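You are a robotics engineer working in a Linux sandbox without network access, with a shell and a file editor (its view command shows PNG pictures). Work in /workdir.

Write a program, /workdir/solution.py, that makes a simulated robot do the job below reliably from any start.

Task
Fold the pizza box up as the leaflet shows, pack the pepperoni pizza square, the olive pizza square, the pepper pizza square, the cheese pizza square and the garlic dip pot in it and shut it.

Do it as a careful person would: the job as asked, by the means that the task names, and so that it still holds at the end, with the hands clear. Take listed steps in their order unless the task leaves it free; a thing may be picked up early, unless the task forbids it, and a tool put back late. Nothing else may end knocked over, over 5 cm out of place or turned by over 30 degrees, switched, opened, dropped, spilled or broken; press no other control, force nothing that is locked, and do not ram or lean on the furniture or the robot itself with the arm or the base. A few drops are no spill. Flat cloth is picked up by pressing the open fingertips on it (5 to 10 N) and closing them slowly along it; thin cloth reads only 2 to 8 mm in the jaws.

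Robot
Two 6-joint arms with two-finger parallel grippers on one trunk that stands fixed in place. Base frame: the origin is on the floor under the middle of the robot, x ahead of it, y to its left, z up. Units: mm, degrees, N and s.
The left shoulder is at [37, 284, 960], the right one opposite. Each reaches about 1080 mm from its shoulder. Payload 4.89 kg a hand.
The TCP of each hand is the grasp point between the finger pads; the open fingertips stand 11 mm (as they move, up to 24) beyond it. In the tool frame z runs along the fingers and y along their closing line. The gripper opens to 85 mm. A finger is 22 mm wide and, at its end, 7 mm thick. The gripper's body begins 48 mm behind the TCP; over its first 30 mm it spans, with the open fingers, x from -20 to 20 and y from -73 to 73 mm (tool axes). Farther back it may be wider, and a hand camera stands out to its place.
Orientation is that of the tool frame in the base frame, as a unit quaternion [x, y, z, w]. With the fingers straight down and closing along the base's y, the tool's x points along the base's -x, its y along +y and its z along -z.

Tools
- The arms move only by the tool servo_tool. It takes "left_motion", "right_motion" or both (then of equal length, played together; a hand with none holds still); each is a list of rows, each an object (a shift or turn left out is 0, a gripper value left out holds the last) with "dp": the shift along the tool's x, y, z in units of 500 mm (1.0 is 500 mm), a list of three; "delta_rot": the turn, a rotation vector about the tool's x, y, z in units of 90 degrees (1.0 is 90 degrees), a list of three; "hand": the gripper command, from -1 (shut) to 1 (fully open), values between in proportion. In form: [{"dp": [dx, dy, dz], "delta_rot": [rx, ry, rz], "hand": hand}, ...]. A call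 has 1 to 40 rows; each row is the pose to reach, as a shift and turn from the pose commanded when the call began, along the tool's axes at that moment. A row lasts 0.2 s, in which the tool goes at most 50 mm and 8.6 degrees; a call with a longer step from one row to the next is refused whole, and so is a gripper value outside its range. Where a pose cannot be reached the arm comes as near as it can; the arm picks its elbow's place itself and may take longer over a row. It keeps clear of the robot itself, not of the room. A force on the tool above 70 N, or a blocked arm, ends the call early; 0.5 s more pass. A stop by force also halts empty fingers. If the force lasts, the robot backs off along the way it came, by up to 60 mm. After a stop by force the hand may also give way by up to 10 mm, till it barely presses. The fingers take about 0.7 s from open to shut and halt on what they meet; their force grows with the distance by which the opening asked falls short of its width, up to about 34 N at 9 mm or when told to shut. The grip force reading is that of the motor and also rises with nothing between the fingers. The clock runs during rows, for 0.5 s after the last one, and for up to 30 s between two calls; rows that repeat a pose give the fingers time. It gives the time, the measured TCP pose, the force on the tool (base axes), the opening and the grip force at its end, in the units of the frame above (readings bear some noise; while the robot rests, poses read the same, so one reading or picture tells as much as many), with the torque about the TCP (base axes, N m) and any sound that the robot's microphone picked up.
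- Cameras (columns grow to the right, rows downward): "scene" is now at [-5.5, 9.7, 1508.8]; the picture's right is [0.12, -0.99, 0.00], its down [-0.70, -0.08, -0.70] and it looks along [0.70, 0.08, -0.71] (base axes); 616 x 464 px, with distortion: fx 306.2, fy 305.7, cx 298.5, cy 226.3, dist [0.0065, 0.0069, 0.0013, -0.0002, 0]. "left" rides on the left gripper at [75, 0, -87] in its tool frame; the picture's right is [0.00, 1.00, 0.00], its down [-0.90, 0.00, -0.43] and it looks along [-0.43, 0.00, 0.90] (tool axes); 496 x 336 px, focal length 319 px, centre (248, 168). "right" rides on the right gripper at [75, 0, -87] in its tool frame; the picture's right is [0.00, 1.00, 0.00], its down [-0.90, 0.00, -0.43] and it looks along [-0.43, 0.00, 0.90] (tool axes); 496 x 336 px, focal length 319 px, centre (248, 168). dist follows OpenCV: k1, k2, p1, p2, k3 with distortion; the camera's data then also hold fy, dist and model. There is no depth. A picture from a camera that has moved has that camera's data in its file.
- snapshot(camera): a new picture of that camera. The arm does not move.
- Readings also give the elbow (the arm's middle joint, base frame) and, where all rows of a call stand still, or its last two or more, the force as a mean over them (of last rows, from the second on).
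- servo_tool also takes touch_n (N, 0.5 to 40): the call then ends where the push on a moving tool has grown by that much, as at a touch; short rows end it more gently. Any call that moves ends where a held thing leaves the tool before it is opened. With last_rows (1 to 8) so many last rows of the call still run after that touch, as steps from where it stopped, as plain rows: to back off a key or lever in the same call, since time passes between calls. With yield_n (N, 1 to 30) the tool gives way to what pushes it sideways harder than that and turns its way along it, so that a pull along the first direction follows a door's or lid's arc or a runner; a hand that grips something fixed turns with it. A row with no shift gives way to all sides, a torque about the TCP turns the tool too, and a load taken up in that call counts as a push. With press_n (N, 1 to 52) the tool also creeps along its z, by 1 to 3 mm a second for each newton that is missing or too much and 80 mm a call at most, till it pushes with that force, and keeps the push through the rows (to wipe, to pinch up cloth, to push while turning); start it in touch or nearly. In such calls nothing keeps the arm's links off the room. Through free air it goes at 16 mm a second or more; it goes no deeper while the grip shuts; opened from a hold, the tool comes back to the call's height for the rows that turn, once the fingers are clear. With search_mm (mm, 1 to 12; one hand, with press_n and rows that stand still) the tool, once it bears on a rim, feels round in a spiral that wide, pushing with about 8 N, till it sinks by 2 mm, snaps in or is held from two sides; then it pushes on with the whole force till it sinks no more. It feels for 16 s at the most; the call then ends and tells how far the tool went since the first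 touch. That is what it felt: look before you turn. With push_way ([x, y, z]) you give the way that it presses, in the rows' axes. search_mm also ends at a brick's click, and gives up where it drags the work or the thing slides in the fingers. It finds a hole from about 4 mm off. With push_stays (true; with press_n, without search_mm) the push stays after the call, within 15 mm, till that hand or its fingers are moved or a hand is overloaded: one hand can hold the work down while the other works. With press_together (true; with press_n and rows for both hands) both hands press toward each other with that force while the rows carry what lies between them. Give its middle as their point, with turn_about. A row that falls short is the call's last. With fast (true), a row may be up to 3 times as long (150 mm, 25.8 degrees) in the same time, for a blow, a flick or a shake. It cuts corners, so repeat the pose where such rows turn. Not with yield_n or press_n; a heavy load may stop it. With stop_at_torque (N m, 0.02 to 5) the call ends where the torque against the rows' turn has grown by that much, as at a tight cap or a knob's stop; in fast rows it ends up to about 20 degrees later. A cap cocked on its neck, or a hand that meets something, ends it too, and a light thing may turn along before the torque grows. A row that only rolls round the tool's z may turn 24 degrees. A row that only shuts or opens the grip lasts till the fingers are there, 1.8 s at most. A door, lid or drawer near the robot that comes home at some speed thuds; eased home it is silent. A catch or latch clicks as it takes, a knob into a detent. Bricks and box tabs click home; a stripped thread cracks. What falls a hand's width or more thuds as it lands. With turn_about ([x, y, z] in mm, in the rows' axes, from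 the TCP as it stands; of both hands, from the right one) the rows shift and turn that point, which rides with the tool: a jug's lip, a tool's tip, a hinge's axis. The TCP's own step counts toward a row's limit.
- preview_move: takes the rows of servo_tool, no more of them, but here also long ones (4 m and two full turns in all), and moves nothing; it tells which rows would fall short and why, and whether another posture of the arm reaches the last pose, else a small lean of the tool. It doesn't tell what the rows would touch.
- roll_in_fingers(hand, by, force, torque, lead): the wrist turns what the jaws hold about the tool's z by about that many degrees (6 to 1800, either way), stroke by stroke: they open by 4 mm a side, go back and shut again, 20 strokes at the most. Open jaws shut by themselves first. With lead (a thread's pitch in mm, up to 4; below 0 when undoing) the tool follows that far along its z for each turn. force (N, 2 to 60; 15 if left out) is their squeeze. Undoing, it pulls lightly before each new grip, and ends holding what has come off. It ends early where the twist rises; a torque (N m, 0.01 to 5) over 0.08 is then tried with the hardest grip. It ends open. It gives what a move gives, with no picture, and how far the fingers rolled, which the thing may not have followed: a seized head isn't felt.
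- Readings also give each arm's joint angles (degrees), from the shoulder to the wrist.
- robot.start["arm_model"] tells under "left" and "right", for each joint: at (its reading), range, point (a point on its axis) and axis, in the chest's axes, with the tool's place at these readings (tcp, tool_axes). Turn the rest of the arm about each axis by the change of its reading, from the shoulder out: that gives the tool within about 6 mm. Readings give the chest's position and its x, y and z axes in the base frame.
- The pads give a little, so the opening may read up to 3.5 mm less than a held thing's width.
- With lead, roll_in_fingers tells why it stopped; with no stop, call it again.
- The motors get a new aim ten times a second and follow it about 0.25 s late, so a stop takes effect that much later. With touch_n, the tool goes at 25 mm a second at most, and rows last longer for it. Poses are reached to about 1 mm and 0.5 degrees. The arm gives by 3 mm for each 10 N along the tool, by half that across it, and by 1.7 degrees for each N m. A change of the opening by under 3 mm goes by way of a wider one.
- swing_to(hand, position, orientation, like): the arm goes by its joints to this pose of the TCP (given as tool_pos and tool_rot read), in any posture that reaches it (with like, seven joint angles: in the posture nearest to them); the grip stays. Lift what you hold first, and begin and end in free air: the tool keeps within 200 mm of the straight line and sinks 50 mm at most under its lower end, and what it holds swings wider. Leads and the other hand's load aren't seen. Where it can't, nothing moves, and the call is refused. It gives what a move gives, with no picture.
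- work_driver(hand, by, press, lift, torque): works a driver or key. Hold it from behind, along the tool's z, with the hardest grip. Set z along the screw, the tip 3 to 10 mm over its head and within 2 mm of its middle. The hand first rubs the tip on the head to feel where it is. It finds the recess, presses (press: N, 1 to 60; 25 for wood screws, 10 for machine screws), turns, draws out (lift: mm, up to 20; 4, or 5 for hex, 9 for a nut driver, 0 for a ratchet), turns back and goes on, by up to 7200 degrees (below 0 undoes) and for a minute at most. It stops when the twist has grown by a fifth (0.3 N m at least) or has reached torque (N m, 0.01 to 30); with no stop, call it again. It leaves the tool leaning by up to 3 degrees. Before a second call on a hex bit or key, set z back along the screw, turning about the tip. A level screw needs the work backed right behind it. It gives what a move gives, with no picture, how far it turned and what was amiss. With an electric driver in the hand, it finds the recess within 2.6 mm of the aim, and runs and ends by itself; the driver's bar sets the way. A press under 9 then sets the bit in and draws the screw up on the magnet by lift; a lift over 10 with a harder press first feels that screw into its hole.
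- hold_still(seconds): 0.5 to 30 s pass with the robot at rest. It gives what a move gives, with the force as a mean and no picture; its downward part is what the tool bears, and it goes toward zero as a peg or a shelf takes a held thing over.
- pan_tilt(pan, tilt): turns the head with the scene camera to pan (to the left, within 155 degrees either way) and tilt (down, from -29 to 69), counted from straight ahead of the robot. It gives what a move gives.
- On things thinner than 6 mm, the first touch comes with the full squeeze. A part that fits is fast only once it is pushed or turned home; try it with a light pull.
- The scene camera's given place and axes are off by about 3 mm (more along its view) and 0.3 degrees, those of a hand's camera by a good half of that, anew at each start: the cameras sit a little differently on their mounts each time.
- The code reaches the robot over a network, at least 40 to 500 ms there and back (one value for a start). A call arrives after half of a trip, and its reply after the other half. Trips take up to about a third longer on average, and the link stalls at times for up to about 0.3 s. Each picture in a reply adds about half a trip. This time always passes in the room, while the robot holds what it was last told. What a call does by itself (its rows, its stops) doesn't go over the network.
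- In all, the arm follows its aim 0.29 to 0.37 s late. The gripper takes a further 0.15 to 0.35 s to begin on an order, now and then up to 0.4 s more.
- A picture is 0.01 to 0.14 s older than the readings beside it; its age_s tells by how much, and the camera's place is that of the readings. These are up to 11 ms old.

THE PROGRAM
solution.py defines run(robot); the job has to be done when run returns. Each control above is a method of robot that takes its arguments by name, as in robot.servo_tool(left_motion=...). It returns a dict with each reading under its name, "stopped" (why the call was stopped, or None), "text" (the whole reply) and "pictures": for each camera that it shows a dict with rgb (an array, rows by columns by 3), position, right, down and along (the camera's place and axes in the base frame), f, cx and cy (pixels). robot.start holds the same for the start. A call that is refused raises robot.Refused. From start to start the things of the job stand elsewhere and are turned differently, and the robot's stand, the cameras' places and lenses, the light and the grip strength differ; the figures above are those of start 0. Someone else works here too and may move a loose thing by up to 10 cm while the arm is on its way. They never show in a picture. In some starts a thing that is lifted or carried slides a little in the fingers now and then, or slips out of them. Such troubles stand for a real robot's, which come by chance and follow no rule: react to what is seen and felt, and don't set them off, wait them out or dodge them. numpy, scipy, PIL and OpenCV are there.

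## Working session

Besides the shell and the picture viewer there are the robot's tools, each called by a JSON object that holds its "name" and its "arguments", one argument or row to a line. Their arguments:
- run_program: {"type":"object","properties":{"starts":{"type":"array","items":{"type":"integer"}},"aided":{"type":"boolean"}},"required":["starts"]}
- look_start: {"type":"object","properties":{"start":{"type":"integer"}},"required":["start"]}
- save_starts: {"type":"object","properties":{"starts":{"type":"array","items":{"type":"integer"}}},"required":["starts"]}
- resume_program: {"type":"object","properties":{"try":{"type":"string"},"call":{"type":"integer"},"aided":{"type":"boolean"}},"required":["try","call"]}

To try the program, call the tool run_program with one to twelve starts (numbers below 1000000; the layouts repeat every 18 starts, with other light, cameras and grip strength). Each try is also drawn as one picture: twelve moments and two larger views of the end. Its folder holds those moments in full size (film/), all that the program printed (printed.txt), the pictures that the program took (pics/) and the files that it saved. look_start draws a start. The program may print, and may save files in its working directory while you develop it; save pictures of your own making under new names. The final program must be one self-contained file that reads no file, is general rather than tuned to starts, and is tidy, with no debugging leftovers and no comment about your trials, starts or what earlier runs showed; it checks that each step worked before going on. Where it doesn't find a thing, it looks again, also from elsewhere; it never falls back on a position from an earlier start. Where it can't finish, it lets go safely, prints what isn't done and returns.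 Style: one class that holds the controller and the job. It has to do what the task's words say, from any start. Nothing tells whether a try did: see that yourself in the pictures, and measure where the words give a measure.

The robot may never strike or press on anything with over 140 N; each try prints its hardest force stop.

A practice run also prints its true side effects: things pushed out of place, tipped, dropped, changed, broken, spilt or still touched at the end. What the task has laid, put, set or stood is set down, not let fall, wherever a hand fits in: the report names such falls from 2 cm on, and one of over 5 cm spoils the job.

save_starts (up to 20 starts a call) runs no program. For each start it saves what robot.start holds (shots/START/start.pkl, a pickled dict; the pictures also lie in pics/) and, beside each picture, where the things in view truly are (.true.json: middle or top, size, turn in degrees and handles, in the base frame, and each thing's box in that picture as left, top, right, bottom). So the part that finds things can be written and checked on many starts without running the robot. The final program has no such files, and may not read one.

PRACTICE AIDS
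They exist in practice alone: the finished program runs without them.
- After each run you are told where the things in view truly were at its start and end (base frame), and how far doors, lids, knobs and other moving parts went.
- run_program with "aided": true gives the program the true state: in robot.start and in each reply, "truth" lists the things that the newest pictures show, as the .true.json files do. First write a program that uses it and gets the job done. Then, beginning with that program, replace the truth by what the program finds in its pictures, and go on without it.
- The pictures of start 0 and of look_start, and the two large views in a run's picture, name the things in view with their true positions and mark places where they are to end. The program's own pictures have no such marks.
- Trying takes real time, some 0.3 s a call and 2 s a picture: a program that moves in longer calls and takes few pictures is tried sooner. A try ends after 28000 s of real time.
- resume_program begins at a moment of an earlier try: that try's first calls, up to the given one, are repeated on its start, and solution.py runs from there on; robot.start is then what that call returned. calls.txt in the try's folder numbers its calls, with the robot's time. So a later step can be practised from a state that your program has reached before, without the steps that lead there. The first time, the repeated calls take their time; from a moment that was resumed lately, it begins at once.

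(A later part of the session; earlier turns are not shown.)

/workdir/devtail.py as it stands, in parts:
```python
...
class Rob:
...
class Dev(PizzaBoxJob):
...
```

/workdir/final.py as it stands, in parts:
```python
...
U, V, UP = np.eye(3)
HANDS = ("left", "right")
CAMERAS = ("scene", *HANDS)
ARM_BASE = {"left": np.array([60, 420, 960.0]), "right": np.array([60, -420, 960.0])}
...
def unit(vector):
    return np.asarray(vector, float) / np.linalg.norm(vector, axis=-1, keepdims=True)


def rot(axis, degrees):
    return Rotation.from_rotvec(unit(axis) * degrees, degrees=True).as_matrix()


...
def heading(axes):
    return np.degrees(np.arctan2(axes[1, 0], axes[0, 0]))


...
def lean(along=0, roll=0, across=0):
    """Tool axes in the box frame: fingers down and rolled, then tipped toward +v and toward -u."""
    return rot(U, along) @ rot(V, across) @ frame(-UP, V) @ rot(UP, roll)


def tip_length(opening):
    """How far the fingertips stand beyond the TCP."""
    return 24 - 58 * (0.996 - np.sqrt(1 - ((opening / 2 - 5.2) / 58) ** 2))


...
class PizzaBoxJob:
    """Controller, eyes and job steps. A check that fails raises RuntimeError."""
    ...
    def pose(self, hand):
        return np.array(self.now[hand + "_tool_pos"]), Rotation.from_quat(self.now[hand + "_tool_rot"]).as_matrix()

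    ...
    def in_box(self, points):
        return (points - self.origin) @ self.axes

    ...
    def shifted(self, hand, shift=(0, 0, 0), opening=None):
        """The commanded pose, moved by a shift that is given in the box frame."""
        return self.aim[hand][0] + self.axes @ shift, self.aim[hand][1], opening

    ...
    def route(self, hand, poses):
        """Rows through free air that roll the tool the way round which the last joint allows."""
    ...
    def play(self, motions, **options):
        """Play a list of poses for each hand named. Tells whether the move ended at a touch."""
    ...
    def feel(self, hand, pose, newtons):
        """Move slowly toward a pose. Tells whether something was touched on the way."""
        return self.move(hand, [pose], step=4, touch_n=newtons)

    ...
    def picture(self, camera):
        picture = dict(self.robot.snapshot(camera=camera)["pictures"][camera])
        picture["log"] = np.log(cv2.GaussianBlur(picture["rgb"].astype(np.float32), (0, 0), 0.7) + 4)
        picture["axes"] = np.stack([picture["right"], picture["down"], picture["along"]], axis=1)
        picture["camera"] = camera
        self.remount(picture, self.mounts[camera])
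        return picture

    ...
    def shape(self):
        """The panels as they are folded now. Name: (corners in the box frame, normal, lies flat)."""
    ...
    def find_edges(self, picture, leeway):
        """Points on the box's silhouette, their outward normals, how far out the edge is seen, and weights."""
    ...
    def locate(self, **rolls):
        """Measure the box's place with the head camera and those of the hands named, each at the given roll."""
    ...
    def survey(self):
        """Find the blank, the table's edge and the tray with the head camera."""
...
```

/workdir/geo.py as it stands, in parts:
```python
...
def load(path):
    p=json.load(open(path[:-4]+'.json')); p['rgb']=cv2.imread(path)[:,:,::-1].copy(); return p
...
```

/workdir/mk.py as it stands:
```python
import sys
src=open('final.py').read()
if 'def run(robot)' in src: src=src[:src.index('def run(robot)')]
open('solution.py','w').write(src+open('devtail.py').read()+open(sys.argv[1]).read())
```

{"name": "run_program", "arguments": {
  "starts": [4,11,15,12],
  "aided": true
}}

```text
start 4: the program ran to its end; ended at 22 s after 18 calls; force stops 0; side effects: none; picture: runs/034_start4/film.png
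truly, at the start (base frame, mm): pizza box middle [733.0, 188.0, 741.0], turned -7.0 degrees; pepperoni pizza square middle [505.0, -167.0, 754.0], turned 40.0 degrees; pizza box inside top [733.0, 190.0, 743.0], turned -7.0 degrees; olive pizza square middle [576.0, -115.0, 754.0], turned 35.0 degrees; pepper pizza square middle [446.0, -87.0, 754.0], turned 33.0 degrees; cheese pizza square middle [517.0, -34.0, 754.0], turned 39.0 degrees; garlic dip pot middle [423.0, 17.0, 754.0], turned 37.0 degrees; pizza box left back ear middle [629.0, 328.0, 741.0], turned to 0.0 degrees (shut 90.0, open 0.0); pizza box left side middle [613.0, 204.0, 741.0], turned to 0.0 degrees (shut 90.0, open 0.0); baking tray middle [483.0, -63.0, 744.0], turned 37.0 degrees; pizza box left lid wing middle [654.0, 450.0, 741.0], turned to 0.0 degrees (shut 90.0, open 0.0); pizza box back wall middle [748.0, 313.0, 741.0], turned to -0.0 degrees (shut 90.0, open 0.0); pizza box lid middle [764.0, 433.0, 741.0], turned to -0.0 degrees (shut 90.0, open 0.0); pizza box left front ear middle [597.0, 77.0, 741.0], turned to 0.0 degrees (shut 90.0, open 0.0); pizza box right back ear middle [868.0, 297.0, 741.0], turned to 0.0 degrees (shut 90.0, open 0.0); pizza box inner wall middle [710.0, 10.0, 741.0], turned to 0.0 degrees (shut 90.0, open 0.0)
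truly, at the end (base frame, mm): pizza box middle [709.0, 228.0, 742.0], turned -28.0 degrees; pepperoni pizza square middle [505.0, -167.0, 754.0], turned 40.0 degrees; pizza box inside top [710.0, 229.0, 743.0], turned -28.0 degrees; olive pizza square middle [576.0, -115.0, 754.0], turned 35.0 degrees; pepper pizza square middle [446.0, -87.0, 754.0], turned 33.0 degrees; cheese pizza square middle [517.0, -34.0, 754.0], turned 39.0 degrees; garlic dip pot middle [423.0, 17.0, 754.0], turned 37.0 degrees; pizza box inner wall middle [623.0, 69.0, 742.0], turned to 0.0 degrees (shut 90.0, open 0.0); pizza box wall top middle [636.0, 93.0, 742.0], turned to 0.4 degrees (shut 90.0, open 0.0); pizza box front wall middle [649.0, 117.0, 741.0], turned to 0.0 degrees (shut 90.0, open 0.0); pizza box lid flap middle [882.0, 546.0, 742.0], turned to 0.1 degrees (shut 90.0, open 0.0); pizza box lid middle [826.0, 444.0, 741.0], turned to 0.0 degrees (shut 90.0, open 0.0); pizza box left front ear middle [542.0, 173.0, 742.0], turned to 0.1 degrees (shut 90.0, open 0.0); pizza box right front ear middle [754.0, 58.0, 742.0], turned to 0.1 degrees (shut 90.0, open 0.0); pizza box left lid wing middle [731.0, 500.0, 742.0], turned to 0.3 degrees (shut 90.0, open 0.0); pizza box right lid wing middle [925.0, 394.0, 742.0], turned to 0.3 degrees (shut 90.0, open 0.0)
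truly, parts that move: pizza box left back ear turns from 90 (shut) to 0 (open) degrees: 0 at the start, 0 to 0 on the way, 0 at the end; pizza box left side turns from 90 (shut) to 0 (open) degrees: 0 at the start, 0 to 0.1 on the way, 0.1 at the end; pizza box left lid wing turns from 90 (shut) to 0 (open) degrees: 0 at the start, 0 to 0.3 on the way, 0.3 at the end; pizza box back wall turns from 90 (shut) to 0 (open) degrees: -0 at the start, -0.1 to -0 on the way, -0 at the end; pizza box lid turns from 90 (shut) to 0 (open) degrees: -0 at the start, -0 to -0 on the way, 0 at the end; pizza box left front ear turns from 90 (shut) to 0 (open) degrees: 0 at the start, 0 to 0.1 on the way, 0.1 at the end; pizza box right back ear turns from 90 (shut) to 0 (open) degrees: 0 at the start, 0 to 0 on the way, 0 at the end; pizza box inner wall turns from 90 (shut) to 0 (open) degrees: 0 at the start, 0 to 0 on the way, 0 at the end
   FIT s {'height': True} q=10.8 [730.5 191.2 737.3] -6.9 err[-2.9  2.9 -2.7  0.1] 
#2 4s drag:573 l tip[  0.  247.9  26.5] e[ 0.  -2.1  1.5] F[-0.4  0.6  0.2] w0 j-59 
#2 4s drag:573 r tip[   0.8 -128.1   27.3] e[ 0.9 -3.   2.3] F[-0.8  0.5 -0.4] w0 j71 
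#3 6s drag:575 l tip[ -0.4 249.9   6.1] e[-0.3 -0.1 19.1] F[ 0.3 -0.5  1. ] w0 j-59 TOUCH
#4 8s drag:575 r tip[   0.  -125.5    5.9] e[ 0.  -0.5 18.9] F[0.7 0.7 0.3] w0 j71 TOUCH
#5 12s drag:578 l tip[ 89.  262.7   3.2] e[-1.   0.9 -0.3] F[-3.3  2.2  8.5] w0 j-57 
#5 12s drag:578 r tip[-135.3  -36.3    3.1] e[ 2.5 -0.  -0.4] F[ 3.2 -2.8  8.7] w0 j82 
#6 14s drag:581 l tip[  0.1 248.2 118.1] e[ 1.2 -1.5 -2.6] F[-0.5 -0.1 -0.4] w0 j-57 
#6 14s drag:581 r tip[   1.9 -124.5  119.4] e[ 0.2 -0.7 -1.1] F[0.3 0.4 0.1] w0 j82 
#7 15s locate:469 l tip[-64.9 253.2 198.9] e[ 2.   3.2 -1.5] F[-1.   0.4 -0.5] w85 j-60 
#7 15s locate:469 r tip[ -60.  -138.7  181.5] e[-1.7  1.2 -0.7] F[0.  0.6 0.5] w85 j87 
   FIT slr  q=75.9 [708.8 229.  739.6] -28.3 err[-0.6  0.8 -0.4 -0.3] 
#11 18s locate:469 l tip[-68.2 248.7 200.4] e[-1.3 -1.3 -0. ] F[-0.3 -0.1 -0.3] w85 j-44 
#11 18s locate:469 r tip[ -58.4 -138.4  180.7] e[-0.1  1.5 -1.5] F[ 0.2  0.5 -0.3] w85 j64 
   FIT slr  q=63.2 [707.4 228.9 739.6] -28.3 err[-1.8  0.1 -0.4 -0.3] 
#15 21s locate:469 l tip[ -1.9 316.  203.3] e[-1.9 -0.9  2.9] F[-0.2  0.2  0.6] w85 j-134 
#15 21s locate:469 r tip[  -1.4 -200.6  182.9] e[-1.4 -2.3  0.7] F[ 0.1 -0.4  1.1] w85 j-32 
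   FIT slr  q=52.4 [707.5 228.3 739.6] -29.0 err[-1.4 -0.5 -0.4 -1. ] 
   FIT slrslr {'mounts': True} q=166.7 [707.8 227.4 739.6] -28.4 err[-0.7 -1.1 -0.4 -0.4] 
mounts {'scene': array([-0.1, -0.2, -0.5,  1. ,  1.5,  0.3]), 'left': array([-1.9,  0.7,  1.5, -0.7, -0.8, -0.4]), 'right': array([-0.8,  0.1,  0.7, -0.4, -0.9,  0.8])}
work [405.4 -19.8 739.6] -44.18503945817799 False tray [ 395.  -505.   739.6]
real 1797947715.4875803 45.261024713516235

start 11: the program ran to its end; ended at 18 s after 14 calls; force stops 0; side effects: none; picture: runs/034_start11/film.png
truly, at the start (base frame, mm): pizza box middle [786.0, 144.0, 741.0], turned -6.0 degrees; pepperoni pizza square middle [851.0, -191.0, 754.0], turned -82.0 degrees; pizza box inside top [786.0, 146.0, 743.0], turned -6.0 degrees; olive pizza square middle [859.0, -279.0, 754.0], turned -87.0 degrees; pepper pizza square middle [951.0, -183.0, 754.0], turned -89.0 degrees; cheese pizza square middle [958.0, -270.0, 754.0], turned -83.0 degrees; garlic dip pot middle [1051.0, -218.0, 754.0], turned -85.0 degrees; pizza box left back ear middle [680.0, 282.0, 741.0], turned to 0.0 degrees (shut 90.0, open 0.0); pizza box left side middle [666.0, 158.0, 741.0], turned to 0.0 degrees (shut 90.0, open 0.0); pizza box back wall middle [800.0, 269.0, 741.0], turned to -0.0 degrees (shut 90.0, open 0.0); pizza box left lid wing middle [703.0, 405.0, 741.0], turned to 0.0 degrees (shut 90.0, open 0.0); pizza box lid middle [813.0, 389.0, 741.0], turned to 0.0 degrees (shut 90.0, open 0.0); pizza box left front ear middle [652.0, 31.0, 741.0], turned to -0.0 degrees (shut 90.0, open 0.0); pizza box right back ear middle [919.0, 255.0, 741.0], turned to 0.0 degrees (shut 90.0, open 0.0); pizza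 box right side middle [906.0, 131.0, 741.0], turned to 0.0 degrees (shut 90.0, open 0.0); pizza box front wall middle [772.0, 19.0, 741.0], turned to -0.0 degrees (shut 90.0, open 0.0)
truly, at the end (base frame, mm): pizza box middle [722.0, 110.0, 742.0], turned -4.0 degrees; pepperoni pizza square middle [851.0, -191.0, 754.0], turned -82.0 degrees; pizza box inside top [722.0, 111.0, 743.0], turned -4.0 degrees; olive pizza square middle [859.0, -279.0, 754.0], turned -87.0 degrees; pepper pizza square middle [951.0, -183.0, 754.0], turned -89.0 degrees; cheese pizza square middle [958.0, -270.0, 754.0], turned -83.0 degrees; garlic dip pot middle [1051.0, -218.0, 754.0], turned -85.0 degrees; pizza box inner wall middle [708.0, -70.0, 742.0], turned to 0.0 degrees (shut 90.0, open 0.0); pizza box wall top middle [710.0, -43.0, 742.0], turned to 1.2 degrees (shut 90.0, open 0.0); pizza box front wall middle [712.0, -16.0, 742.0], turned to -0.0 degrees (shut 90.0, open 0.0); pizza box lid flap middle [748.0, 471.0, 742.0], turned to 0.3 degrees (shut 90.0, open 0.0); pizza box lid middle [740.0, 355.0, 741.0], turned to 0.0 degrees (shut 90.0, open 0.0); pizza box right front ear middle [832.0, -26.0, 742.0], turned to 0.3 degrees (shut 90.0, open 0.0); pizza box left front ear middle [592.0, -9.0, 742.0], turned to 0.1 degrees (shut 90.0, open 0.0); pizza box left lid wing middle [629.0, 367.0, 742.0], turned to 0.2 degrees (shut 90.0, open 0.0); pizza box right lid wing middle [850.0, 351.0, 742.0], turned to 0.2 degrees (shut 90.0, open 0.0)
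truly, parts that move: pizza box left back ear turns from 90 (shut) to 0 (open) degrees: 0 at the start, 0 to 0 on the way, 0 at the end; pizza box left side turns from 90 (shut) to 0 (open) degrees: 0 at the start, 0 to 0.1 on the way, 0.1 at the end; pizza box back wall turns from 90 (shut) to 0 (open) degrees: -0 at the start, -0 to -0 on the way, -0 at the end; pizza box left lid wing turns from 90 (shut) to 0 (open) degrees: 0 at the start, 0 to 0.2 on the way, 0.2 at the end; pizza box lid turns from 90 (shut) to 0 (open) degrees: 0 at the start, 0 to 0 on the way, 0 at the end; pizza box left front ear turns from 90 (shut) to 0 (open) degrees: -0 at the start, -0 to 0.1 on the way, 0.1 at the end; pizza box right back ear turns from 90 (shut) to 0 (open) degrees: 0 at the start, 0 to 0 on the way, 0 at the end; pizza box right side turns from 90 (shut) to 0 (open) degrees: 0 at the start, 0 to 0 on the way, 0 at the end
   FIT s {'height': True} q=9.3 [787.6 146.  733.1] -6.2 err[ 1.4  2.1 -6.9 -0.2] 
#2 4s drag:573 l tip[ -1.1 250.6  24.8] e[-1.1  0.6 -0.2] F[-1.   0.2  0.1] w0 j-11 
#2 4s drag:573 r tip[  -1.5 -122.9   23.9] e[-1.5  2.1 -1.1] F[-1.  -0.5 -0.2] w0 j20 
#3 6s drag:575 l tip[ -0.5 249.6  10.1] e[-0.5 -0.4 23.1] F[-0.2  1.1  0.8] w0 j-11 TOUCH
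#4 8s drag:575 r tip[  -0.8 -123.8   10. ] e[-0.8  1.1 23. ] F[1.  0.8 1.3] w0 j20 TOUCH
#5 11s drag:578 l tip[-107.8  194.3    3.6] e[1.3 0.6 0.1] F[3.2 2.6 5.5] w0 j-9 
#5 11s drag:578 r tip[ -67.6 -175.1    3.4] e[2.7 2.3 0.1] F[ 4.4  3.2 13.7] w0 j19 
#6 12s drag:581 l tip[ -1.6 248.4 120.3] e[-1.9 -1.1 -1.6] F[ 0.  -0.1  0.2] w0 j-9 
#6 12s drag:581 r tip[  -2.8 -123.6  114.8] e[-4.2 -1.6 -4.6] F[-1.  -0.1 -0.6] w0 j19 
#7 14s locate:469 l tip[-64.2 251.5 201.6] e[2.7 1.5 1.1] F[ 0.2 -0.6 -0.4] w85 j-7 
#7 14s locate:469 r tip[ -59.6 -138.1  184.6] e[-1.3  1.8  2.4] F[0.3 0.7 0.7] w85 j22 
   FIT slr  q=70.9 [720.3 108.6 739.3] -4.0 err[-1.6 -1.5 -0.7 -0. ] 
#11 18s locate:469 l tip[ -1.1 315.  199.8] e[-1.  -1.9 -0.7] F[-1.  -1.3 -0.2] w85 j-106 
#11 18s locate:469 r tip[   3.1 -199.9  180.5] e[ 3.1 -1.6 -1.7] F[-0.4 -0.9  1.3] w85 j-70 
   FIT slr  q=35.8 [719.4 109.5 739.3] -3.8 err[-2.5 -0.7 -0.7  0.2] 
   FIT slrslr {'mounts': True} q=159.4 [720.9 109.4 739.3] -4.1 err[-1.  -0.6 -0.7 -0.1] 
mounts {'scene': array([-0.2,  0.8, -2.6,  2.1,  0.2, -1.8]), 'left': array([ 2.1,  0.4,  3.2, -0.4,  1.1, -0.7]), 'right': array([ 0.4,  0.4,  1.6,  0. ,  0.2, -0.2])}
work [696.  101.  739.3] -0.33231206362585114 False tray [ 955.  -230.   733.1]
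real 1797947715.5702288 34.429487228393555

start 15: the program ran to its end; ended at 26 s after 18 calls; force stops 0; side effects: none; picture: runs/034_start15/film.png
truly, at the start (base frame, mm): pizza box middle [799.0, 319.0, 741.0], turned 21.0 degrees; pepperoni pizza square middle [716.0, -19.0, 754.0], turned -89.0 degrees; pizza box inside top [799.0, 320.0, 743.0], turned 21.0 degrees; olive pizza square middle [713.0, -107.0, 754.0], turned -94.0 degrees; pepper pizza square middle [816.0, -23.0, 754.0], turned -96.0 degrees; cheese pizza square middle [813.0, -111.0, 754.0], turned -90.0 degrees; garlic dip pot middle [911.0, -70.0, 754.0], turned -92.0 degrees; pizza box left back ear middle [642.0, 393.0, 741.0], turned to 0.0 degrees (shut 90.0, open 0.0); pizza box left side middle [687.0, 276.0, 741.0], turned to 0.0 degrees (shut 90.0, open 0.0); pizza box left lid wing middle [606.0, 512.0, 741.0], turned to 0.0 degrees (shut 90.0, open 0.0); pizza box back wall middle [754.0, 436.0, 741.0], turned to -0.0 degrees (shut 90.0, open 0.0); pizza box left front ear middle [733.0, 157.0, 741.0], turned to -0.0 degrees (shut 90.0, open 0.0); pizza box lid middle [711.0, 549.0, 741.0], turned to 0.0 degrees (shut 90.0, open 0.0); baking tray middle [811.0, -67.0, 744.0], turned -92.0 degrees; pizza box front wall middle [844.0, 201.0, 741.0], turned to -0.0 degrees (shut 90.0, open 0.0); pizza box wall top middle [854.0, 176.0, 741.0], turned to 0.0 degrees (shut 90.0, open 0.0)
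truly, at the end (base frame, mm): pizza box middle [736.0, 292.0, 742.0], turned 11.0 degrees; pepperoni pizza square middle [716.0, -19.0, 754.0], turned -89.0 degrees; pizza box inside top [736.0, 294.0, 743.0], turned 11.0 degrees; olive pizza square middle [713.0, -107.0, 754.0], turned -94.0 degrees; pepper pizza square middle [816.0, -23.0, 754.0], turned -96.0 degrees; cheese pizza square middle [813.0, -111.0, 754.0], turned -90.0 degrees; garlic dip pot middle [911.0, -70.0, 754.0], turned -92.0 degrees; pizza box inner wall middle [770.0, 115.0, 742.0], turned to 0.0 degrees (shut 90.0, open 0.0); pizza box wall top middle [765.0, 142.0, 742.0], turned to 1.2 degrees (shut 90.0, open 0.0); pizza box front wall middle [760.0, 169.0, 741.0], turned to 0.0 degrees (shut 90.0, open 0.0); pizza box lid flap middle [669.0, 648.0, 742.0], turned to 0.4 degrees (shut 90.0, open 0.0); pizza box lid middle [690.0, 534.0, 741.0], turned to 0.1 degrees (shut 90.0, open 0.0); pizza box left front ear middle [642.0, 145.0, 742.0], turned to 0.2 degrees (shut 90.0, open 0.0); pizza box right front ear middle [879.0, 190.0, 742.0], turned to 0.3 degrees (shut 90.0, open 0.0); pizza box left lid wing middle [581.0, 517.0, 742.0], turned to 1.2 degrees (shut 90.0, open 0.0); pizza box right lid wing middle [799.0, 558.0, 742.0], turned to 0.2 degrees (shut 90.0, open 0.0)
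truly, parts that move: pizza box left back ear turns from 90 (shut) to 0 (open) degrees: 0 at the start, 0 to 0 on the way, 0 at the end; pizza box left side turns from 90 (shut) to 0 (open) degrees: 0 at the start, 0 to 0.1 on the way, 0.1 at the end; pizza box left lid wing turns from 90 (shut) to 0 (open) degrees: 0 at the start, 0 to 1.2 on the way, 1.2 at the end; pizza box back wall turns from 90 (shut) to 0 (open) degrees: -0 at the start, -0.3 to -0 on the way, -0.1 at the end; pizza box left front ear turns from 90 (shut) to 0 (open) degrees: -0 at the start, -0 to 0.2 on the way, 0.2 at the end; pizza box lid turns from 90 (shut) to 0 (open) degrees: 0 at the start, 0 to 0.2 on the way, 0.1 at the end; pizza box front wall turns from 90 (shut) to 0 (open) degrees: -0 at the start, -0 to -0 on the way, 0 at the end; pizza box wall top turns from 90 (shut) to 0 (open) degrees: 0 at the start, 0 to 1.2 on the way, 1.2 at the end
   FIT s {'height': True} q=12.2 [799.4 320.6 744.4] 21.0 err[ 1.   1.3  4.4 -0. ] 
#2 5s drag:573 l tip[ -0.7 250.   24.7] e[-0.8  0.1 -0.3] F[1.2 1.  0. ] w0 j-26 
#2 5s drag:573 r tip[  -0.7 -125.    22.9] e[-0.7  0.  -2. ] F[-0.3 -0.3  0.8] w0 j29 
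#3 8s drag:575 l tip[  0.2 249.8  -1.2] e[ 0.2 -0.1 11.8] F[-0.   0.4  1.9] w0 j-26 TOUCH
#4 10s drag:575 r tip[  -0.8 -125.1    2.1] e[-0.7 -0.1 15.1] F[ 0.8 -0.2  1.2] w0 j29 TOUCH
#5 13s drag:578 l tip[-17.9 235.3   3.5] e[-0.1  0.6  0.3] F[-0.4  2.7  7.6] w0 j-25 
#5 13s drag:578 r tip[-137.2 -111.4    6.1] e[15.3  3.7 -1. ] F[13.6 -3.9 32.3] w0 j32 
#6 15s drag:581 l tip[ -0.  250.  119.3] e[-0.3  0.2 -1.9] F[-0.5 -0.2 -0.4] w0 j-25 
#6 15s drag:581 r tip[   7.9 -114.4  105.1] e[ -3.2   1.  -12.5] F[ 0.5 -0.1  0.2] w0 j32 
#7 17s locate:469 l tip[-66.7 250.  200.6] e[0.2 0.  0.1] F[-0.   0.1 -0.6] w86 j-25 
#7 17s locate:469 r tip[ -57.7 -139.6  181.7] e[ 0.6  0.3 -0.6] F[-0.1 -0.4  0.5] w85 j35 
   FIT slr  q=48.6 [738.4 292.4 739.3] 11.4 err[ 2.4 -0.  -0.7  0.4] 
#11 19s locate:469 l tip[-67.5 249.9 201.1] e[-0.6 -0.1  0.6] F[0.2 0.3 0.1] w86 j-13 
#11 19s locate:469 r tip[ -58.4 -140.4  182.4] e[-0.2 -0.5  0.1] F[-0.9  0.6 -0.1] w85 j20 
   FIT slr  q=47.3 [738.1 292.2 739.3] 11.2 err[ 2.1 -0.2 -0.7  0.2] 
#15 24s locate:469 l tip[ -0.1 316.9 200.7] e[-0.1  0.   0.2] F[0.6 0.4 0.1] w86 j-108 
#15 24s locate:469 r tip[  -7.1 -203.8  180.9] e[ 1.3 -1.   0.3] F[-0.2 -0.1  0. ] w85 j-74 
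   FIT slr  q=59.0 [735.9 292.6 739.3] 10.8 err[ 0.   0.6 -0.7 -0.2] 
   FIT slrslr {'mounts': True} q=165.8 [735.9 291.5 739.3] 11.0 err[-0.2 -0.5 -0.7 -0. ] 
mounts {'scene': array([-0.7,  2.7,  0.1, -0.6,  1.1, -1.3]), 'left': array([ 0.1,  0.1,  4. , -0.2,  0.6, -0.8]), 'right': array([ 0. , -0.8,  0.9,  0.6, -0.4, -0.2])}
work [ 699.8 -212.8  739.3] 0.4552094114038123 False tray [1100.  -505.   739.3]
real 1797947715.6387358 49.74952411651611

start 12: the program ran to its end; ended at 20 s after 14 calls; force stops 0; side effects: none; picture: runs/034_start12/film.png
truly, at the start (base frame, mm): pizza box middle [702.0, 178.0, 741.0], turned -35.0 degrees; pepperoni pizza square middle [636.0, -210.0, 754.0], turned 56.0 degrees; pizza box inside top [703.0, 179.0, 743.0], turned -35.0 degrees; olive pizza square middle [688.0, -140.0, 754.0], turned 51.0 degrees; pepper pizza square middle [556.0, -150.0, 754.0], turned 49.0 degrees; cheese pizza square middle [609.0, -80.0, 754.0], turned 55.0 degrees; garlic dip pot middle [505.0, -56.0, 754.0], turned 53.0 degrees; pizza box left side middle [604.0, 247.0, 741.0], turned to 0.0 degrees (shut 90.0, open 0.0); pizza box left front ear middle [530.0, 143.0, 741.0], turned to -0.0 degrees (shut 90.0, open 0.0); pizza box left back ear middle [676.0, 349.0, 741.0], turned to 0.0 degrees (shut 90.0, open 0.0); pizza box front wall middle [630.0, 75.0, 741.0], turned to -0.0 degrees (shut 90.0, open 0.0); pizza box wall top middle [614.0, 52.0, 741.0], turned to 0.0 degrees (shut 90.0, open 0.0); pizza box back wall middle [775.0, 280.0, 741.0], turned to -0.0 degrees (shut 90.0, open 0.0); pizza box inner wall middle [599.0, 31.0, 741.0], turned to 0.0 degrees (shut 90.0, open 0.0); baking tray middle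 [584.0, -117.0, 744.0], turned 53.0 degrees; pizza box right side middle [801.0, 108.0, 741.0], turned to 0.0 degrees (shut 90.0, open 0.0)
truly, at the end (base frame, mm): pizza box middle [698.0, 230.0, 742.0], turned -39.0 degrees; pepperoni pizza square middle [636.0, -210.0, 754.0], turned 56.0 degrees; pizza box inside top [699.0, 231.0, 743.0], turned -39.0 degrees; olive pizza square middle [688.0, -140.0, 754.0], turned 51.0 degrees; pepper pizza square middle [556.0, -150.0, 754.0], turned 49.0 degrees; cheese pizza square middle [609.0, -80.0, 754.0], turned 55.0 degrees; garlic dip pot middle [505.0, -56.0, 754.0], turned 53.0 degrees; pizza box inner wall middle [584.0, 91.0, 742.0], turned to 0.0 degrees (shut 90.0, open 0.0); pizza box wall top middle [601.0, 111.0, 742.0], turned to 0.2 degrees (shut 90.0, open 0.0); pizza box front wall middle [618.0, 133.0, 742.0], turned to 0.1 degrees (shut 90.0, open 0.0); pizza box lid flap middle [927.0, 511.0, 742.0], turned to 0.2 degrees (shut 90.0, open 0.0); pizza box lid middle [853.0, 421.0, 741.0], turned to 0.1 degrees (shut 90.0, open 0.0); pizza box right front ear middle [711.0, 55.0, 742.0], turned to 0.2 degrees (shut 90.0, open 0.0); pizza box left front ear middle [524.0, 208.0, 742.0], turned to 0.1 degrees (shut 90.0, open 0.0); pizza box right lid wing middle [941.0, 353.0, 742.0], turned to 0.3 degrees (shut 90.0, open 0.0); pizza box left lid wing middle [770.0, 494.0, 742.0], turned to 0.3 degrees (shut 90.0, open 0.0)
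truly, parts that move: pizza box left side turns from 90 (shut) to 0 (open) degrees: 0 at the start, 0 to 0.1 on the way, 0.1 at the end; pizza box left front ear turns from 90 (shut) to 0 (open) degrees: -0 at the start, -0 to 0.1 on the way, 0.1 at the end; pizza box left back ear turns from 90 (shut) to 0 (open) degrees: 0 at the start, 0 to 0 on the way, -0 at the end; pizza box front wall turns from 90 (shut) to 0 (open) degrees: -0 at the start, -0 to 0.1 on the way, 0.1 at the end; pizza box wall top turns from 90 (shut) to 0 (open) degrees: 0 at the start, 0 to 0.2 on the way, 0.2 at the end; pizza box back wall turns from 90 (shut) to 0 (open) degrees: -0 at the start, -0.1 to -0 on the way, -0.1 at the end; pizza box inner wall turns from 90 (shut) to 0 (open) degrees: 0 at the start, 0 to 0 on the way, 0 at the end; pizza box right side turns from 90 (shut) to 0 (open) degrees: 0 at the start, 0 to 0 on the way, 0 at the end
   FIT s {'height': True} q=9.4 [708.3 185.8 741.4] -35.4 err[ 0.6 10.   1.4 -0.4] 
#2 4s drag:573 l tip[  0.9 251.9  26.2] e[0.8 1.8 1.2] F[0.4 0.5 0.9] w0 j-55 
#2 4s drag:573 r tip[   0.8 -123.3   24.9] e[ 0.7  1.8 -0.1] F[-0.3 -0.1 -0.4] w0 j76 
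#3 6s drag:575 l tip[ -0.3 249.4   1.8] e[-0.4 -0.6 14.8] F[-0.7  0.5  0.8] w0 j-54 TOUCH
#4 9s drag:575 r tip[   0.6 -124.     1.9] e[ 0.5  1.  14.9] F[-0.6  0.5  1.3] w0 j76 TOUCH
#5 11s drag:578 l tip[-20.3 298.1   3.1] e[ 1.6 -2.3 -0.5] F[ 3.2 -5.2 14.1] w0 j-58 
#5 11s drag:578 r tip[-84.1 -66.9   3.7] e[0.4 0.6 0.2] F[ 1.6 -1.8  6.3] w0 j83 
#6 13s drag:581 l tip[ -0.4 249.8 115.4] e[-1.6  2.1 -3.6] F[-0.8 -0.6 -1.1] w0 j-58 
#6 13s drag:581 r tip[  -1.9 -122.5  118.6] e[-2.4  0.5 -3.2] F[ 1.1  0.1 -1.2] w0 j84 
#7 14s locate:469 l tip[-66.6 248.3 200.4] e[ 0.2 -1.6 -0. ] F[-0.5  0.5  0.4] w85 j-61 
#7 14s locate:469 r tip[ -56.9 -140.9  182.9] e[ 1.4 -1.   0.4] F[-0.7  0.1 -0.2] w85 j88 
   FIT slr  q=42.3 [700.8 232.1 739.4] -39.4 err[ 0.8  3.4 -0.6 -0.4] 
#11 19s locate:469 l tip[ -0.4 315.4 201.8] e[-0.3 -1.5  1.4] F[0.1 0.2 1.1] w85 j-142 
#11 19s locate:469 r tip[   0.2 -198.4  184.7] e[ 0.2 -0.1  2.2] F[-0.5  0.2 -0.7] w85 j-18 
   FIT slr  q=44.0 [700.3 230.8 739.4] -39.3 err[ 1.3  2.1 -0.6 -0.3] 
   FIT slrslr {'mounts': True} q=140.3 [698.  229.6 739.4] -39.2 err[ 0.3 -0.3 -0.6 -0.2] 
mounts {'scene': array([ 0.5,  0.5, -1. , -2. ,  3.1, -2.8]), 'left': array([-0.3, -0.1,  4.9,  0.2, -0. , -0.1]), 'right': array([ 1. ,  0.1,  0.6, -0.1,  0.2, -0.5])}
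work [422.3   3.6 739.4] -45.15114626112384 False tray [ 345.  -455.   739.4]
real 1797947715.7759316 38.38142991065979
```

```bash
cd /workdir
ls runs/034_start4 | head -30; cat >> devtail.py <<'E'
_log=open('log.txt','w')
_print=print
def print(*a,**k): _print(*a,file=_log,flush=True)
E
cat > e2.py <<'E'
def run(robot):
    j=Dev(Rob(robot))
    try:
        j.survey(); j.locate(left=0,right=0)
        sg=1
        for n,step,op,tilt,spots in((10,14,0,10,(250,-125)),(10,4,0,10,(250,-125)),(20,8,0,10,(250,-125)),(5,8,0,10,(250,-125)),(10,8,0,10,(330,-185)),(10,8,0,30,(250,-125)),(10,8,0,0,(250,-125)),(30,8,0,10,(330,-185))):
            o0,a0=j.origin,j.axes
            origin=o0+np.array([-40*sg,0,0]); twist=10*sg; axes=a0@rot(UP,twist); sg=-sg
            count=int(72/step)
            paths={h:[o0+(origin-o0)*t+a0@rot(UP,twist*t)@(0,v,3) for t in np.linspace(0,1,count+1)] for h,v in zip(HANDS,spots)}
            tools={h:rot(UP,np.degrees(np.arctan2(*(paths[h][0]-ARM_BASE[h])[1::-1])))@lean(0,0,-tilt) for h in HANDS}
            above=lambda h,z:(paths[h][0]+z*UP-tip_length(0)*tools[h][:,2],tools[h],0)
            j.play({h:j.route(h,[above(h,60),above(h,14)]) for h in HANDS})
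            for h in HANDS: j.feel(h,above(h,-16),4)
            way=list(tools['left'].T@-UP)
            j.play({h:[(j.aim[h][0]+q-p[0],tools[h],None) for q in p[:1]*4+p] for h,p in paths.items()},press_n=n,push_way=way)
            j.play({h:[j.shifted(h,z*UP) for z in(10,40,80)] for h in HANDS}); j.aim={h:j.pose(h) for h in HANDS}
            j.locate(left=0,right=0)
            print('RESULT',n,step,tilt,spots,'moved',j.origin-o0,'of',origin-o0,'turn %.1f of %.1f'%(heading(a0.T@j.axes),twist))
    except Exception: print(traceback.format_exc())
E
python mk.py e2.py
```

```text
calls.txt
film
film.png
p001_scene.pkl
p008_scene.pkl
p009_left.pkl
p010_right.pkl
p012_scene.pkl
p013_left.pkl
p014_right.pkl
p016_scene.pkl
p017_left.pkl
p018_right.pkl
pics
printed.txt
solution.py
```

{"name": "run_program", "arguments": {
  "starts": [29,1],
  "aided": true
}}

```text
start 29: the program ran to its end; ended at 119 s after 77 calls; force stops 0; side effects: none; picture: runs/035_start29/film.png
truly, at the start (base frame, mm): pizza box middle [786.0, 144.0, 741.0], turned -6.0 degrees; pepperoni pizza square middle [851.0, -191.0, 754.0], turned -82.0 degrees; pizza box inside top [786.0, 146.0, 743.0], turned -6.0 degrees; olive pizza square middle [859.0, -279.0, 754.0], turned -87.0 degrees; pepper pizza square middle [951.0, -183.0, 754.0], turned -89.0 degrees; cheese pizza square middle [958.0, -270.0, 754.0], turned -83.0 degrees; garlic dip pot middle [1051.0, -218.0, 754.0], turned -85.0 degrees; pizza box left side middle [666.0, 158.0, 741.0], turned to 0.0 degrees (shut 90.0, open 0.0); pizza box left front ear middle [652.0, 31.0, 741.0], turned to -0.0 degrees (shut 90.0, open 0.0); pizza box left back ear middle [680.0, 282.0, 741.0], turned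 to 0.0 degrees (shut 90.0, open 0.0); pizza box front wall middle [772.0, 19.0, 741.0], turned to -0.0 degrees (shut 90.0, open 0.0); pizza box wall top middle [769.0, -8.0, 741.0], turned to -0.0 degrees (shut 90.0, open 0.0); pizza box inner wall middle [766.0, -34.0, 741.0], turned to 0.0 degrees (shut 90.0, open 0.0); pizza box back wall middle [800.0, 269.0, 741.0], turned to -0.0 degrees (shut 90.0, open 0.0); pizza box left lid wing middle [703.0, 405.0, 741.0], turned to 0.0 degrees (shut 90.0, open 0.0)
truly, at the end (base frame, mm): pizza box middle [806.0, 154.0, 742.0], turned -11.0 degrees; pepperoni pizza square middle [851.0, -191.0, 754.0], turned -82.0 degrees; pizza box inside top [806.0, 156.0, 743.0], turned -11.0 degrees; olive pizza square middle [859.0, -279.0, 754.0], turned -87.0 degrees; pepper pizza square middle [951.0, -183.0, 754.0], turned -89.0 degrees; cheese pizza square middle [958.0, -270.0, 754.0], turned -83.0 degrees; garlic dip pot middle [1051.0, -218.0, 754.0], turned -85.0 degrees; pizza box left front ear middle [663.0, 52.0, 742.0], turned to 0.1 degrees (shut 90.0, open 0.0); pizza box wall top middle [776.0, 4.0, 742.0], turned to -0.2 degrees (shut 90.0, open 0.0); pizza box inner wall middle [771.0, -23.0, 741.0], turned to 0.1 degrees (shut 90.0, open 0.0); pizza box front wall middle [782.0, 31.0, 742.0], turned to 0.1 degrees (shut 90.0, open 0.0); pizza box left lid wing middle [744.0, 420.0, 742.0], turned to 0.4 degrees (shut 90.0, open 0.0); pizza box left back ear middle [711.0, 300.0, 742.0], turned to 0.0 degrees (shut 90.0, open 0.0); pizza box lid middle [852.0, 396.0, 741.0], turned to 0.2 degrees (shut 90.0, open 0.0); pizza box left side middle [687.0, 177.0, 742.0], turned to 0.1 degrees (shut 90.0, open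 0.0); pizza box back wall middle [830.0, 278.0, 742.0], turned to -0.2 degrees (shut 90.0, open 0.0)
truly, parts that move: pizza box left side turns from 90 (shut) to 0 (open) degrees: 0 at the start, 0 to 0.1 on the way, 0.1 at the end; pizza box left front ear turns from 90 (shut) to 0 (open) degrees: -0 at the start, -0 to 0.1 on the way, 0.1 at the end; pizza box left back ear turns from 90 (shut) to 0 (open) degrees: 0 at the start, 0 to 0 on the way, 0 at the end; pizza box front wall turns from 90 (shut) to 0 (open) degrees: -0 at the start, -0.1 to 0.1 on the way, 0.1 at the end; pizza box wall top turns from 90 (shut) to 0 (open) degrees: -0 at the start, -0.2 to 0.9 on the way, -0.2 at the end; pizza box inner wall turns from 90 (shut) to 0 (open) degrees: 0 at the start, 0 to 0.2 on the way, 0.1 at the end; pizza box back wall turns from 90 (shut) to 0 (open) degrees: -0 at the start, -0.2 to -0 on the way, -0.2 at the end; pizza box left lid wing turns from 90 (shut) to 0 (open) degrees: 0 at the start, 0 to 0.4 on the way, 0.4 at the end

start 1: the program ran to its end; ended at 125 s after 77 calls; force stops 0; side effects: none; picture: runs/035_start1/film.png
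truly, at the start (base frame, mm): pizza box middle [809.0, 215.0, 741.0], turned -11.0 degrees; pepperoni pizza square middle [869.0, -182.0, 754.0], turned 98.0 degrees; pizza box inside top [809.0, 217.0, 743.0], turned -11.0 degrees; olive pizza square middle [861.0, -94.0, 754.0], turned 93.0 degrees; pepper pizza square middle [769.0, -191.0, 754.0], turned 91.0 degrees; cheese pizza square middle [761.0, -104.0, 754.0], turned 97.0 degrees; garlic dip pot middle [669.0, -156.0, 754.0], turned 95.0 degrees; pizza box left front ear middle [666.0, 114.0, 741.0], turned to -0.0 degrees (shut 90.0, open 0.0); pizza box left side middle [690.0, 239.0, 741.0], turned to 0.0 degrees (shut 90.0, open 0.0); pizza box front wall middle [785.0, 92.0, 741.0], turned to -0.0 degrees (shut 90.0, open 0.0); pizza box left back ear middle [715.0, 361.0, 741.0], turned to 0.0 degrees (shut 90.0, open 0.0); pizza box wall top middle [779.0, 65.0, 741.0], turned to 0.0 degrees (shut 90.0, open 0.0); pizza box inner wall middle [774.0, 39.0, 741.0], turned to 0.0 degrees (shut 90.0, open 0.0); baking tray middle [768.0, -147.0, 744.0], turned 95.0 degrees; pizza box back wall middle [833.0, 339.0, 741.0], turned to -0.0 degrees (shut 90.0, open 0.0); pizza box right front ear middle [903.0, 67.0, 741.0], turned to -0.0 degrees (shut 90.0, open 0.0)
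truly, at the end (base frame, mm): pizza box middle [831.0, 226.0, 742.0], turned -15.0 degrees; pepperoni pizza square middle [869.0, -182.0, 754.0], turned 98.0 degrees; pizza box inside top [831.0, 227.0, 743.0], turned -15.0 degrees; olive pizza square middle [861.0, -94.0, 754.0], turned 93.0 degrees; pepper pizza square middle [769.0, -191.0, 754.0], turned 91.0 degrees; cheese pizza square middle [761.0, -104.0, 754.0], turned 97.0 degrees; garlic dip pot middle [669.0, -156.0, 754.0], turned 95.0 degrees; pizza box left front ear middle [681.0, 135.0, 742.0], turned to 0.0 degrees (shut 90.0, open 0.0); pizza box wall top middle [790.0, 78.0, 742.0], turned to -0.2 degrees (shut 90.0, open 0.0); pizza box inner wall middle [783.0, 52.0, 741.0], turned to 0.2 degrees (shut 90.0, open 0.0); pizza box front wall middle [797.0, 105.0, 742.0], turned to 0.0 degrees (shut 90.0, open 0.0); pizza box left lid wing middle [790.0, 496.0, 742.0], turned to 0.3 degrees (shut 90.0, open 0.0); pizza box left back ear middle [748.0, 379.0, 742.0], turned to 0.0 degrees (shut 90.0, open 0.0); pizza box left side middle [715.0, 258.0, 742.0], turned to 0.1 degrees (shut 90.0, open 0.0); pizza box lid middle [897.0, 463.0, 741.0], turned to 0.1 degrees (shut 90.0, open 0.0); pizza box right front ear middle [913.0, 71.0, 742.0], turned to 0.0 degrees (shut 90.0, open 0.0)
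truly, parts that move: pizza box left front ear turns from 90 (shut) to 0 (open) degrees: -0 at the start, -0 to 0.1 on the way, 0 at the end; pizza box left side turns from 90 (shut) to 0 (open) degrees: 0 at the start, 0 to 0.1 on the way, 0.1 at the end; pizza box front wall turns from 90 (shut) to 0 (open) degrees: -0 at the start, -0.1 to -0 on the way, 0 at the end; pizza box left back ear turns from 90 (shut) to 0 (open) degrees: 0 at the start, 0 to 0 on the way, 0 at the end; pizza box wall top turns from 90 (shut) to 0 (open) degrees: 0 at the start, -0.2 to 0.6 on the way, -0.2 at the end; pizza box inner wall turns from 90 (shut) to 0 (open) degrees: 0 at the start, 0 to 0.2 on the way, 0.2 at the end; pizza box back wall turns from 90 (shut) to 0 (open) degrees: -0 at the start, -0.2 to -0 on the way, -0.1 at the end; pizza box right front ear turns from 90 (shut) to 0 (open) degrees: -0 at the start, -0 to -0 on the way, 0 at the end
```

```bash
cd /workdir; grep -h "RESULT\|Error" runs/035*/log.txt; grep -B9 -m2 RESULT runs/035_start29/log.txt | cut -c1-150
```

```text
RESULT 10 14 10 (250, -125) moved [-23.1  -0.1   0. ] of [-40.   0.   0.] turn 2.9 of 10.0
RESULT 10 4 10 (250, -125) moved [28.8  3.   0. ] of [40.  0.  0.] turn -4.7 of -10.0
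RESULT 20 8 10 (250, -125) moved [-25.5   0.7   0. ] of [-40.   0.   0.] turn 4.5 of 10.0
RESULT 5 8 10 (250, -125) moved [24.7  3.3  0. ] of [40.  0.  0.] turn -2.9 of -10.0
RESULT 10 8 10 (330, -185) moved [-25.6   1.7   0. ] of [-40.   0.   0.] turn 5.9 of 10.0
RESULT 10 8 30 (250, -125) moved [30.6  1.6  0. ] of [40.  0.  0.] turn -5.5 of -10.0
RESULT 10 8 0 (250, -125) moved [-24.8   0.3   0. ] of [-40.   0.   0.] turn 4.0 of 10.0
RESULT 30 8 10 (330, -185) moved [37.2 -0.6  0. ] of [40.  0.  0.] turn -8.8 of -10.0
RESULT 10 14 10 (250, -125) moved [-21.1   0.1   0. ] of [-40.   0.   0.] turn 2.4 of 10.0
RESULT 10 4 10 (250, -125) moved [27.7  1.8  0. ] of [40.  0.  0.] turn -4.8 of -10.0
RESULT 20 8 10 (250, -125) moved [-25.7   0.6   0. ] of [-40.   0.   0.] turn 4.4 of 10.0
RESULT 5 8 10 (250, -125) moved [21.1  2.9  0. ] of [40.  0.  0.] turn -2.5 of -10.0
RESULT 10 8 10 (330, -185) moved [-23.6   2.7   0. ] of [-40.   0.   0.] turn 5.9 of 10.0
RESULT 10 8 30 (250, -125) moved [28.3  2.   0. ] of [40.  0.  0.] turn -5.0 of -10.0
RESULT 10 8 0 (250, -125) moved [-23.7   0.2   0. ] of [-40.   0.   0.] turn 3.4 of 10.0
RESULT 30 8 10 (330, -185) moved [37.1 -1.   0. ] of [40.  0.  0.] turn -8.7 of -10.0
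#7 11s run:653 l tip[ -0.4 250.9   9.5] e[-0.4  0.9 22.5] F[-0.4 -0.5  0.5] w0 j-11 TOUCH
#8 12s run:653 r tip[   0.7 -123.6    9.3] e[ 0.8  1.5 22.4] F[-0.3 -0.2  1. ] w0 j-10 TOUCH
#9 15s run:655 l tip[-80.9 243.9   9.4] e[2.3 0.8 0.1] F[4.5 1.  8.7] w0 j-12 
#9 15s run:655 r tip[ -14.6 -126.     9.3] e[ 2.5 -0.2  0.2] F[ 2.2 -1.1 10.7] w0 j-9 
#10 16s run:656 l tip[-82.2 243.6  85.8] e[-0.6 -0.1 -1.2] F[0.6 0.5 0.5] w0 j-12 
#10 16s run:656 r tip[ -17.6 -125.1   83. ] e[-2.7  0.6 -3.1] F[ 0.1 -0.4  0.7] w0 j-9 
#11 18s locate:469 l tip[-69.4 252.9 200.4] e[-2.5  2.9  0.2] F[ 0.1 -0.1  0.1] w85 j-16 
#11 18s locate:469 r tip[ -60.3 -142.3  180.9] e[-2.  -2.3 -1.5] F[-0.2  0.9  0. ] w85 j30 
   FIT slr  q=37.7 [765.8 143.1 735.2] -3.6 err[ 1.9 -1.8 -4.8 -0.6] 
RESULT 10 14 10 (250, -125) moved [-21.1   0.1   0. ] of [-40.   0.   0.] turn 2.4 of 10.0
--
#16 24s run:653 l tip[  0.  247.5   9.3] e[ 0.1 -2.4 22.4] F[-0.1 -0.7 -0.1] w0 j-11 TOUCH
#17 26s run:653 r tip[   1.9 -122.5    9.7] e[ 1.9  2.5 22.7] F[ 0.5 -0.8  0.5] w0 j-10 TOUCH
#18 31s run:655 l tip[ 82.2 245.5   9.2] e[-1.1 -0.8 -0.1] F[-5.   0.3  7.6] w0 j-10 
#18 31s run:655 r tip[  20.2 -118.1    9.1] e[ 0.2 -0.2 -0.5] F[-2.5 -0.4 10.1] w0 j-10 
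#19 32s run:656 l tip[ 83.9 243.6  85.6] e[ 0.7 -1.9 -1.2] F[ 0.3  0.  -0.1] w0 j-9 
#19 32s run:656 r tip[  23.5 -118.5   83.7] e[ 2.7 -0.6 -2.4] F[-0.2 -0.6 -0.2] w0 j-10 
#20 34s locate:469 l tip[-65.5 252.8 199.7] e[ 1.3  2.7 -0.7] F[-1.1 -0.7  0. ] w85 j-13 
#20 34s locate:469 r tip[ -62.8 -140.   181.5] e[-4.6 -0.1 -0.9] F[ 0.3 -1.   0. ] w85 j28 
   FIT slr  q=28.3 [793.5 144.8 735.2] -8.3 err[ 0.8 -2.1 -4.8 -0.3] 
RESULT 10 4 10 (250, -125) moved [27.7  1.8  0. ] of [40.  0.  0.] turn -4.8 of -10.0
```

```bash
cd /workdir
cat > off.py <<'E'
import pickle,json,glob,sys,time,numpy as np,cv2,collections,os
from final import *
np.set_printoptions(precision=1,suppress=True,linewidth=200)
class R:
    def __init__(s,i=0): s.start=pickle.load(open(f'shots/{i}/start.pkl','rb'))
    def snapshot(s,camera): return s.start
def loadp(f,raw=False):
    d=pickle.load(open(f,'rb')); p=d['pic']
    p['log']=np.log(cv2.GaussianBlur(p['rgb'].astype(np.float32),(0,0),.7)+4)
    if raw:
        m=d['state']['mounts'][p['camera']]
        p['axes']=p['axes']@Rotation.from_rotvec(m[3:]).as_matrix().T; p['position']=p['position']-p['axes']@m[:3]
    return p,d['state'],d['truth']
def job(state=None):
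    j=PizzaBoxJob(R())
    for k,v in (state or {}).items(): setattr(j,k,v)
    return j
E
cat > t3.py <<'E'
from off import *
import scipy.sparse as sp, scipy.sparse.linalg as sl
L=pickle.load(open('layouts.pkl','rb'))
items=[]
for i in range(18):
    j=PizzaBoxJob(R(i))
    for c in CAMERAS: items.append((f's{i}',j.picture(c),L[i]['box']))
for f in sorted(glob.glob('runs/03[45]*/p*.pkl')):
    p,st,T=loadp(f,True)
    if 'pizza box' in T: items.append((f.split('/')[1],p,T['pizza box']))
idx={}; col=lambda k:idx.setdefault(k,len(idx))
rows=[];cols=[];vals=[];rhs=[];W=[]
for run,p,b in items:
    j=job(); j.origin=np.array([*b['centre'][:2],740.]); j.axes=rot(UP,b['yaw'])
    P,N,O,w=j.find_edges(p,8 if p['camera']!='scene' else 14)
    if p['camera']=='scene': continue
    B=j.in_box(P); n=N@j.axes; pose=(run,tuple(b['centre'][:2]),b['yaw'])
    for name,(c,_,_) in j.shape().items():
        for a,e in zip(c,np.roll(c,1,axis=0)):
            t=unit(e-a); d=np.linalg.norm(np.cross(B-a,t),axis=1); s=(B-a)@t
            out=np.cross(t,UP); out*=np.sign(out@(a-c.mean(0)))
            key=tuple(sorted([(abs(a[0]),a[1]),(abs(e[0]),e[1])]))
            for k in np.nonzero((d<.01)&(s>0)&(s<np.linalg.norm(e-a)))[0]:
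                ent=[(('E',key),n[k]@out),((pose,0),N[k,0]),((pose,1),N[k,1]),((pose,2),np.cross(P[k]-j.origin,N[k])[2])]
                ent+=[((run,p['camera'],q),x) for q,x in enumerate(np.r_[-N[k]@p['axes'],np.cross(N[k],P[k]-p['position'])@p['axes']])]
                for kk,x in ent: rows.append(len(rhs)); cols.append(col(kk)); vals.append(x)
                rhs.append(O[k]); W.append(w[k])
A=sp.csr_matrix((vals,(rows,cols))); rhs=np.array(rhs); W=np.array(W)/2
sig=np.array([3 if k[0]=='E' else ((.3,.3,.005)[k[1]] if len(k)==2 else (1.7 if k[2]<3 else .003)) for k in idx])
x=np.zeros(len(idx))
for s in(6,3,1.5,1,1):
    w=W**2/(1+((rhs-A@x)/s)**2)**2
    x=sl.spsolve((A.T@sp.diags(w)@A+sp.diags(sig**-2.)).tocsc(),A.T@(w*rhs))
print('res',np.median(abs(rhs-A@x)))
for k,i in sorted((k,i) for k,i in idx.items() if k[0]=='E'): print(np.array(k[1]).ravel(),'%.1f'%x[i],(A[:,i]!=0).sum())
for c in HANDS:
    M=np.array([[x[idx[(r,c,q)]] for q in range(6)] for r in {k[0] for k in idx if len(k)==3 and k[1]==c}]); M[:,3:]*=573
    print(c,M.mean(0),M.std(0))
E
python t3.py
```

```text
res 0.24188824967393652
[  36. -204.   69. -204.] 1.1 588
[  36. -201.   36. -201.] 1.1 712
[  69. -201.   90. -201.] 1.2 350
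[ 75.  381.5  75.  381.5] 0.8 1028
[ 75.  381.5  86.  342.4] 0.8 589
[ 86.  342.4  86.  342.4] -3.0 13
[  90.  -201.    93.  -156.3] 0.4 942
[ 92.  149.5  92.  342.4] 0.9 202
[ 92. 157.  92. 335.] -1.9 95
[ 92. 157. 115. 175.] 3.8 411
[ 92. 335. 131. 320.] 1.0 536
[ 92.  342.4  92.  342.4] 1.4 69
[  93.  -156.3   93.  -156.3] -0.1 6
[  94.  -156.3   94.  -156.3] 0.1 6
[  94.  -149.5   94.  -149.5] -0.6 8
[  96.  -149.5   96.  -149.5] 0.6 8
[ 96.  149.5  96.  149.5] 1.0 5
[ 96.5 -98.  144.5 -98. ] 0.3 11
[ 96.5  98.  144.5  98. ] 0.5 9
[  99. -156.  131. -156.] 1.8 666
[ 99.  -98.  141.5 -98. ] -0.3 11
[ 99.  98.  99. 156.] -1.2 19
[ 99.   98.  141.5  98. ] -0.5 9
[ 99. 156. 131. 156.] -2.5 575
[115. 175. 131. 200.] 1.7 415
[ 131.  -156.   141.5 -136. ] 1.8 348
[131.  156.  141.5 136. ] -0.1 291
[131. 200. 131. 320.] 0.7 1862
[ 141.5 -136.   141.5  -98. ] 0.6 705
[141.5  98.  141.5 136. ] 0.8 637
[144.5 -98.  144.5  98. ] -0.5 3723
left [ 0.2  0.1  0.1 -0.2  0.2 -0.1] [1.  0.9 1.7 0.7 0.9 0.8]
right [-0.2  0.1  0.1 -0.1 -0.1 -0.1] [0.7 0.9 0.9 0.7 0.7 0.7]
```

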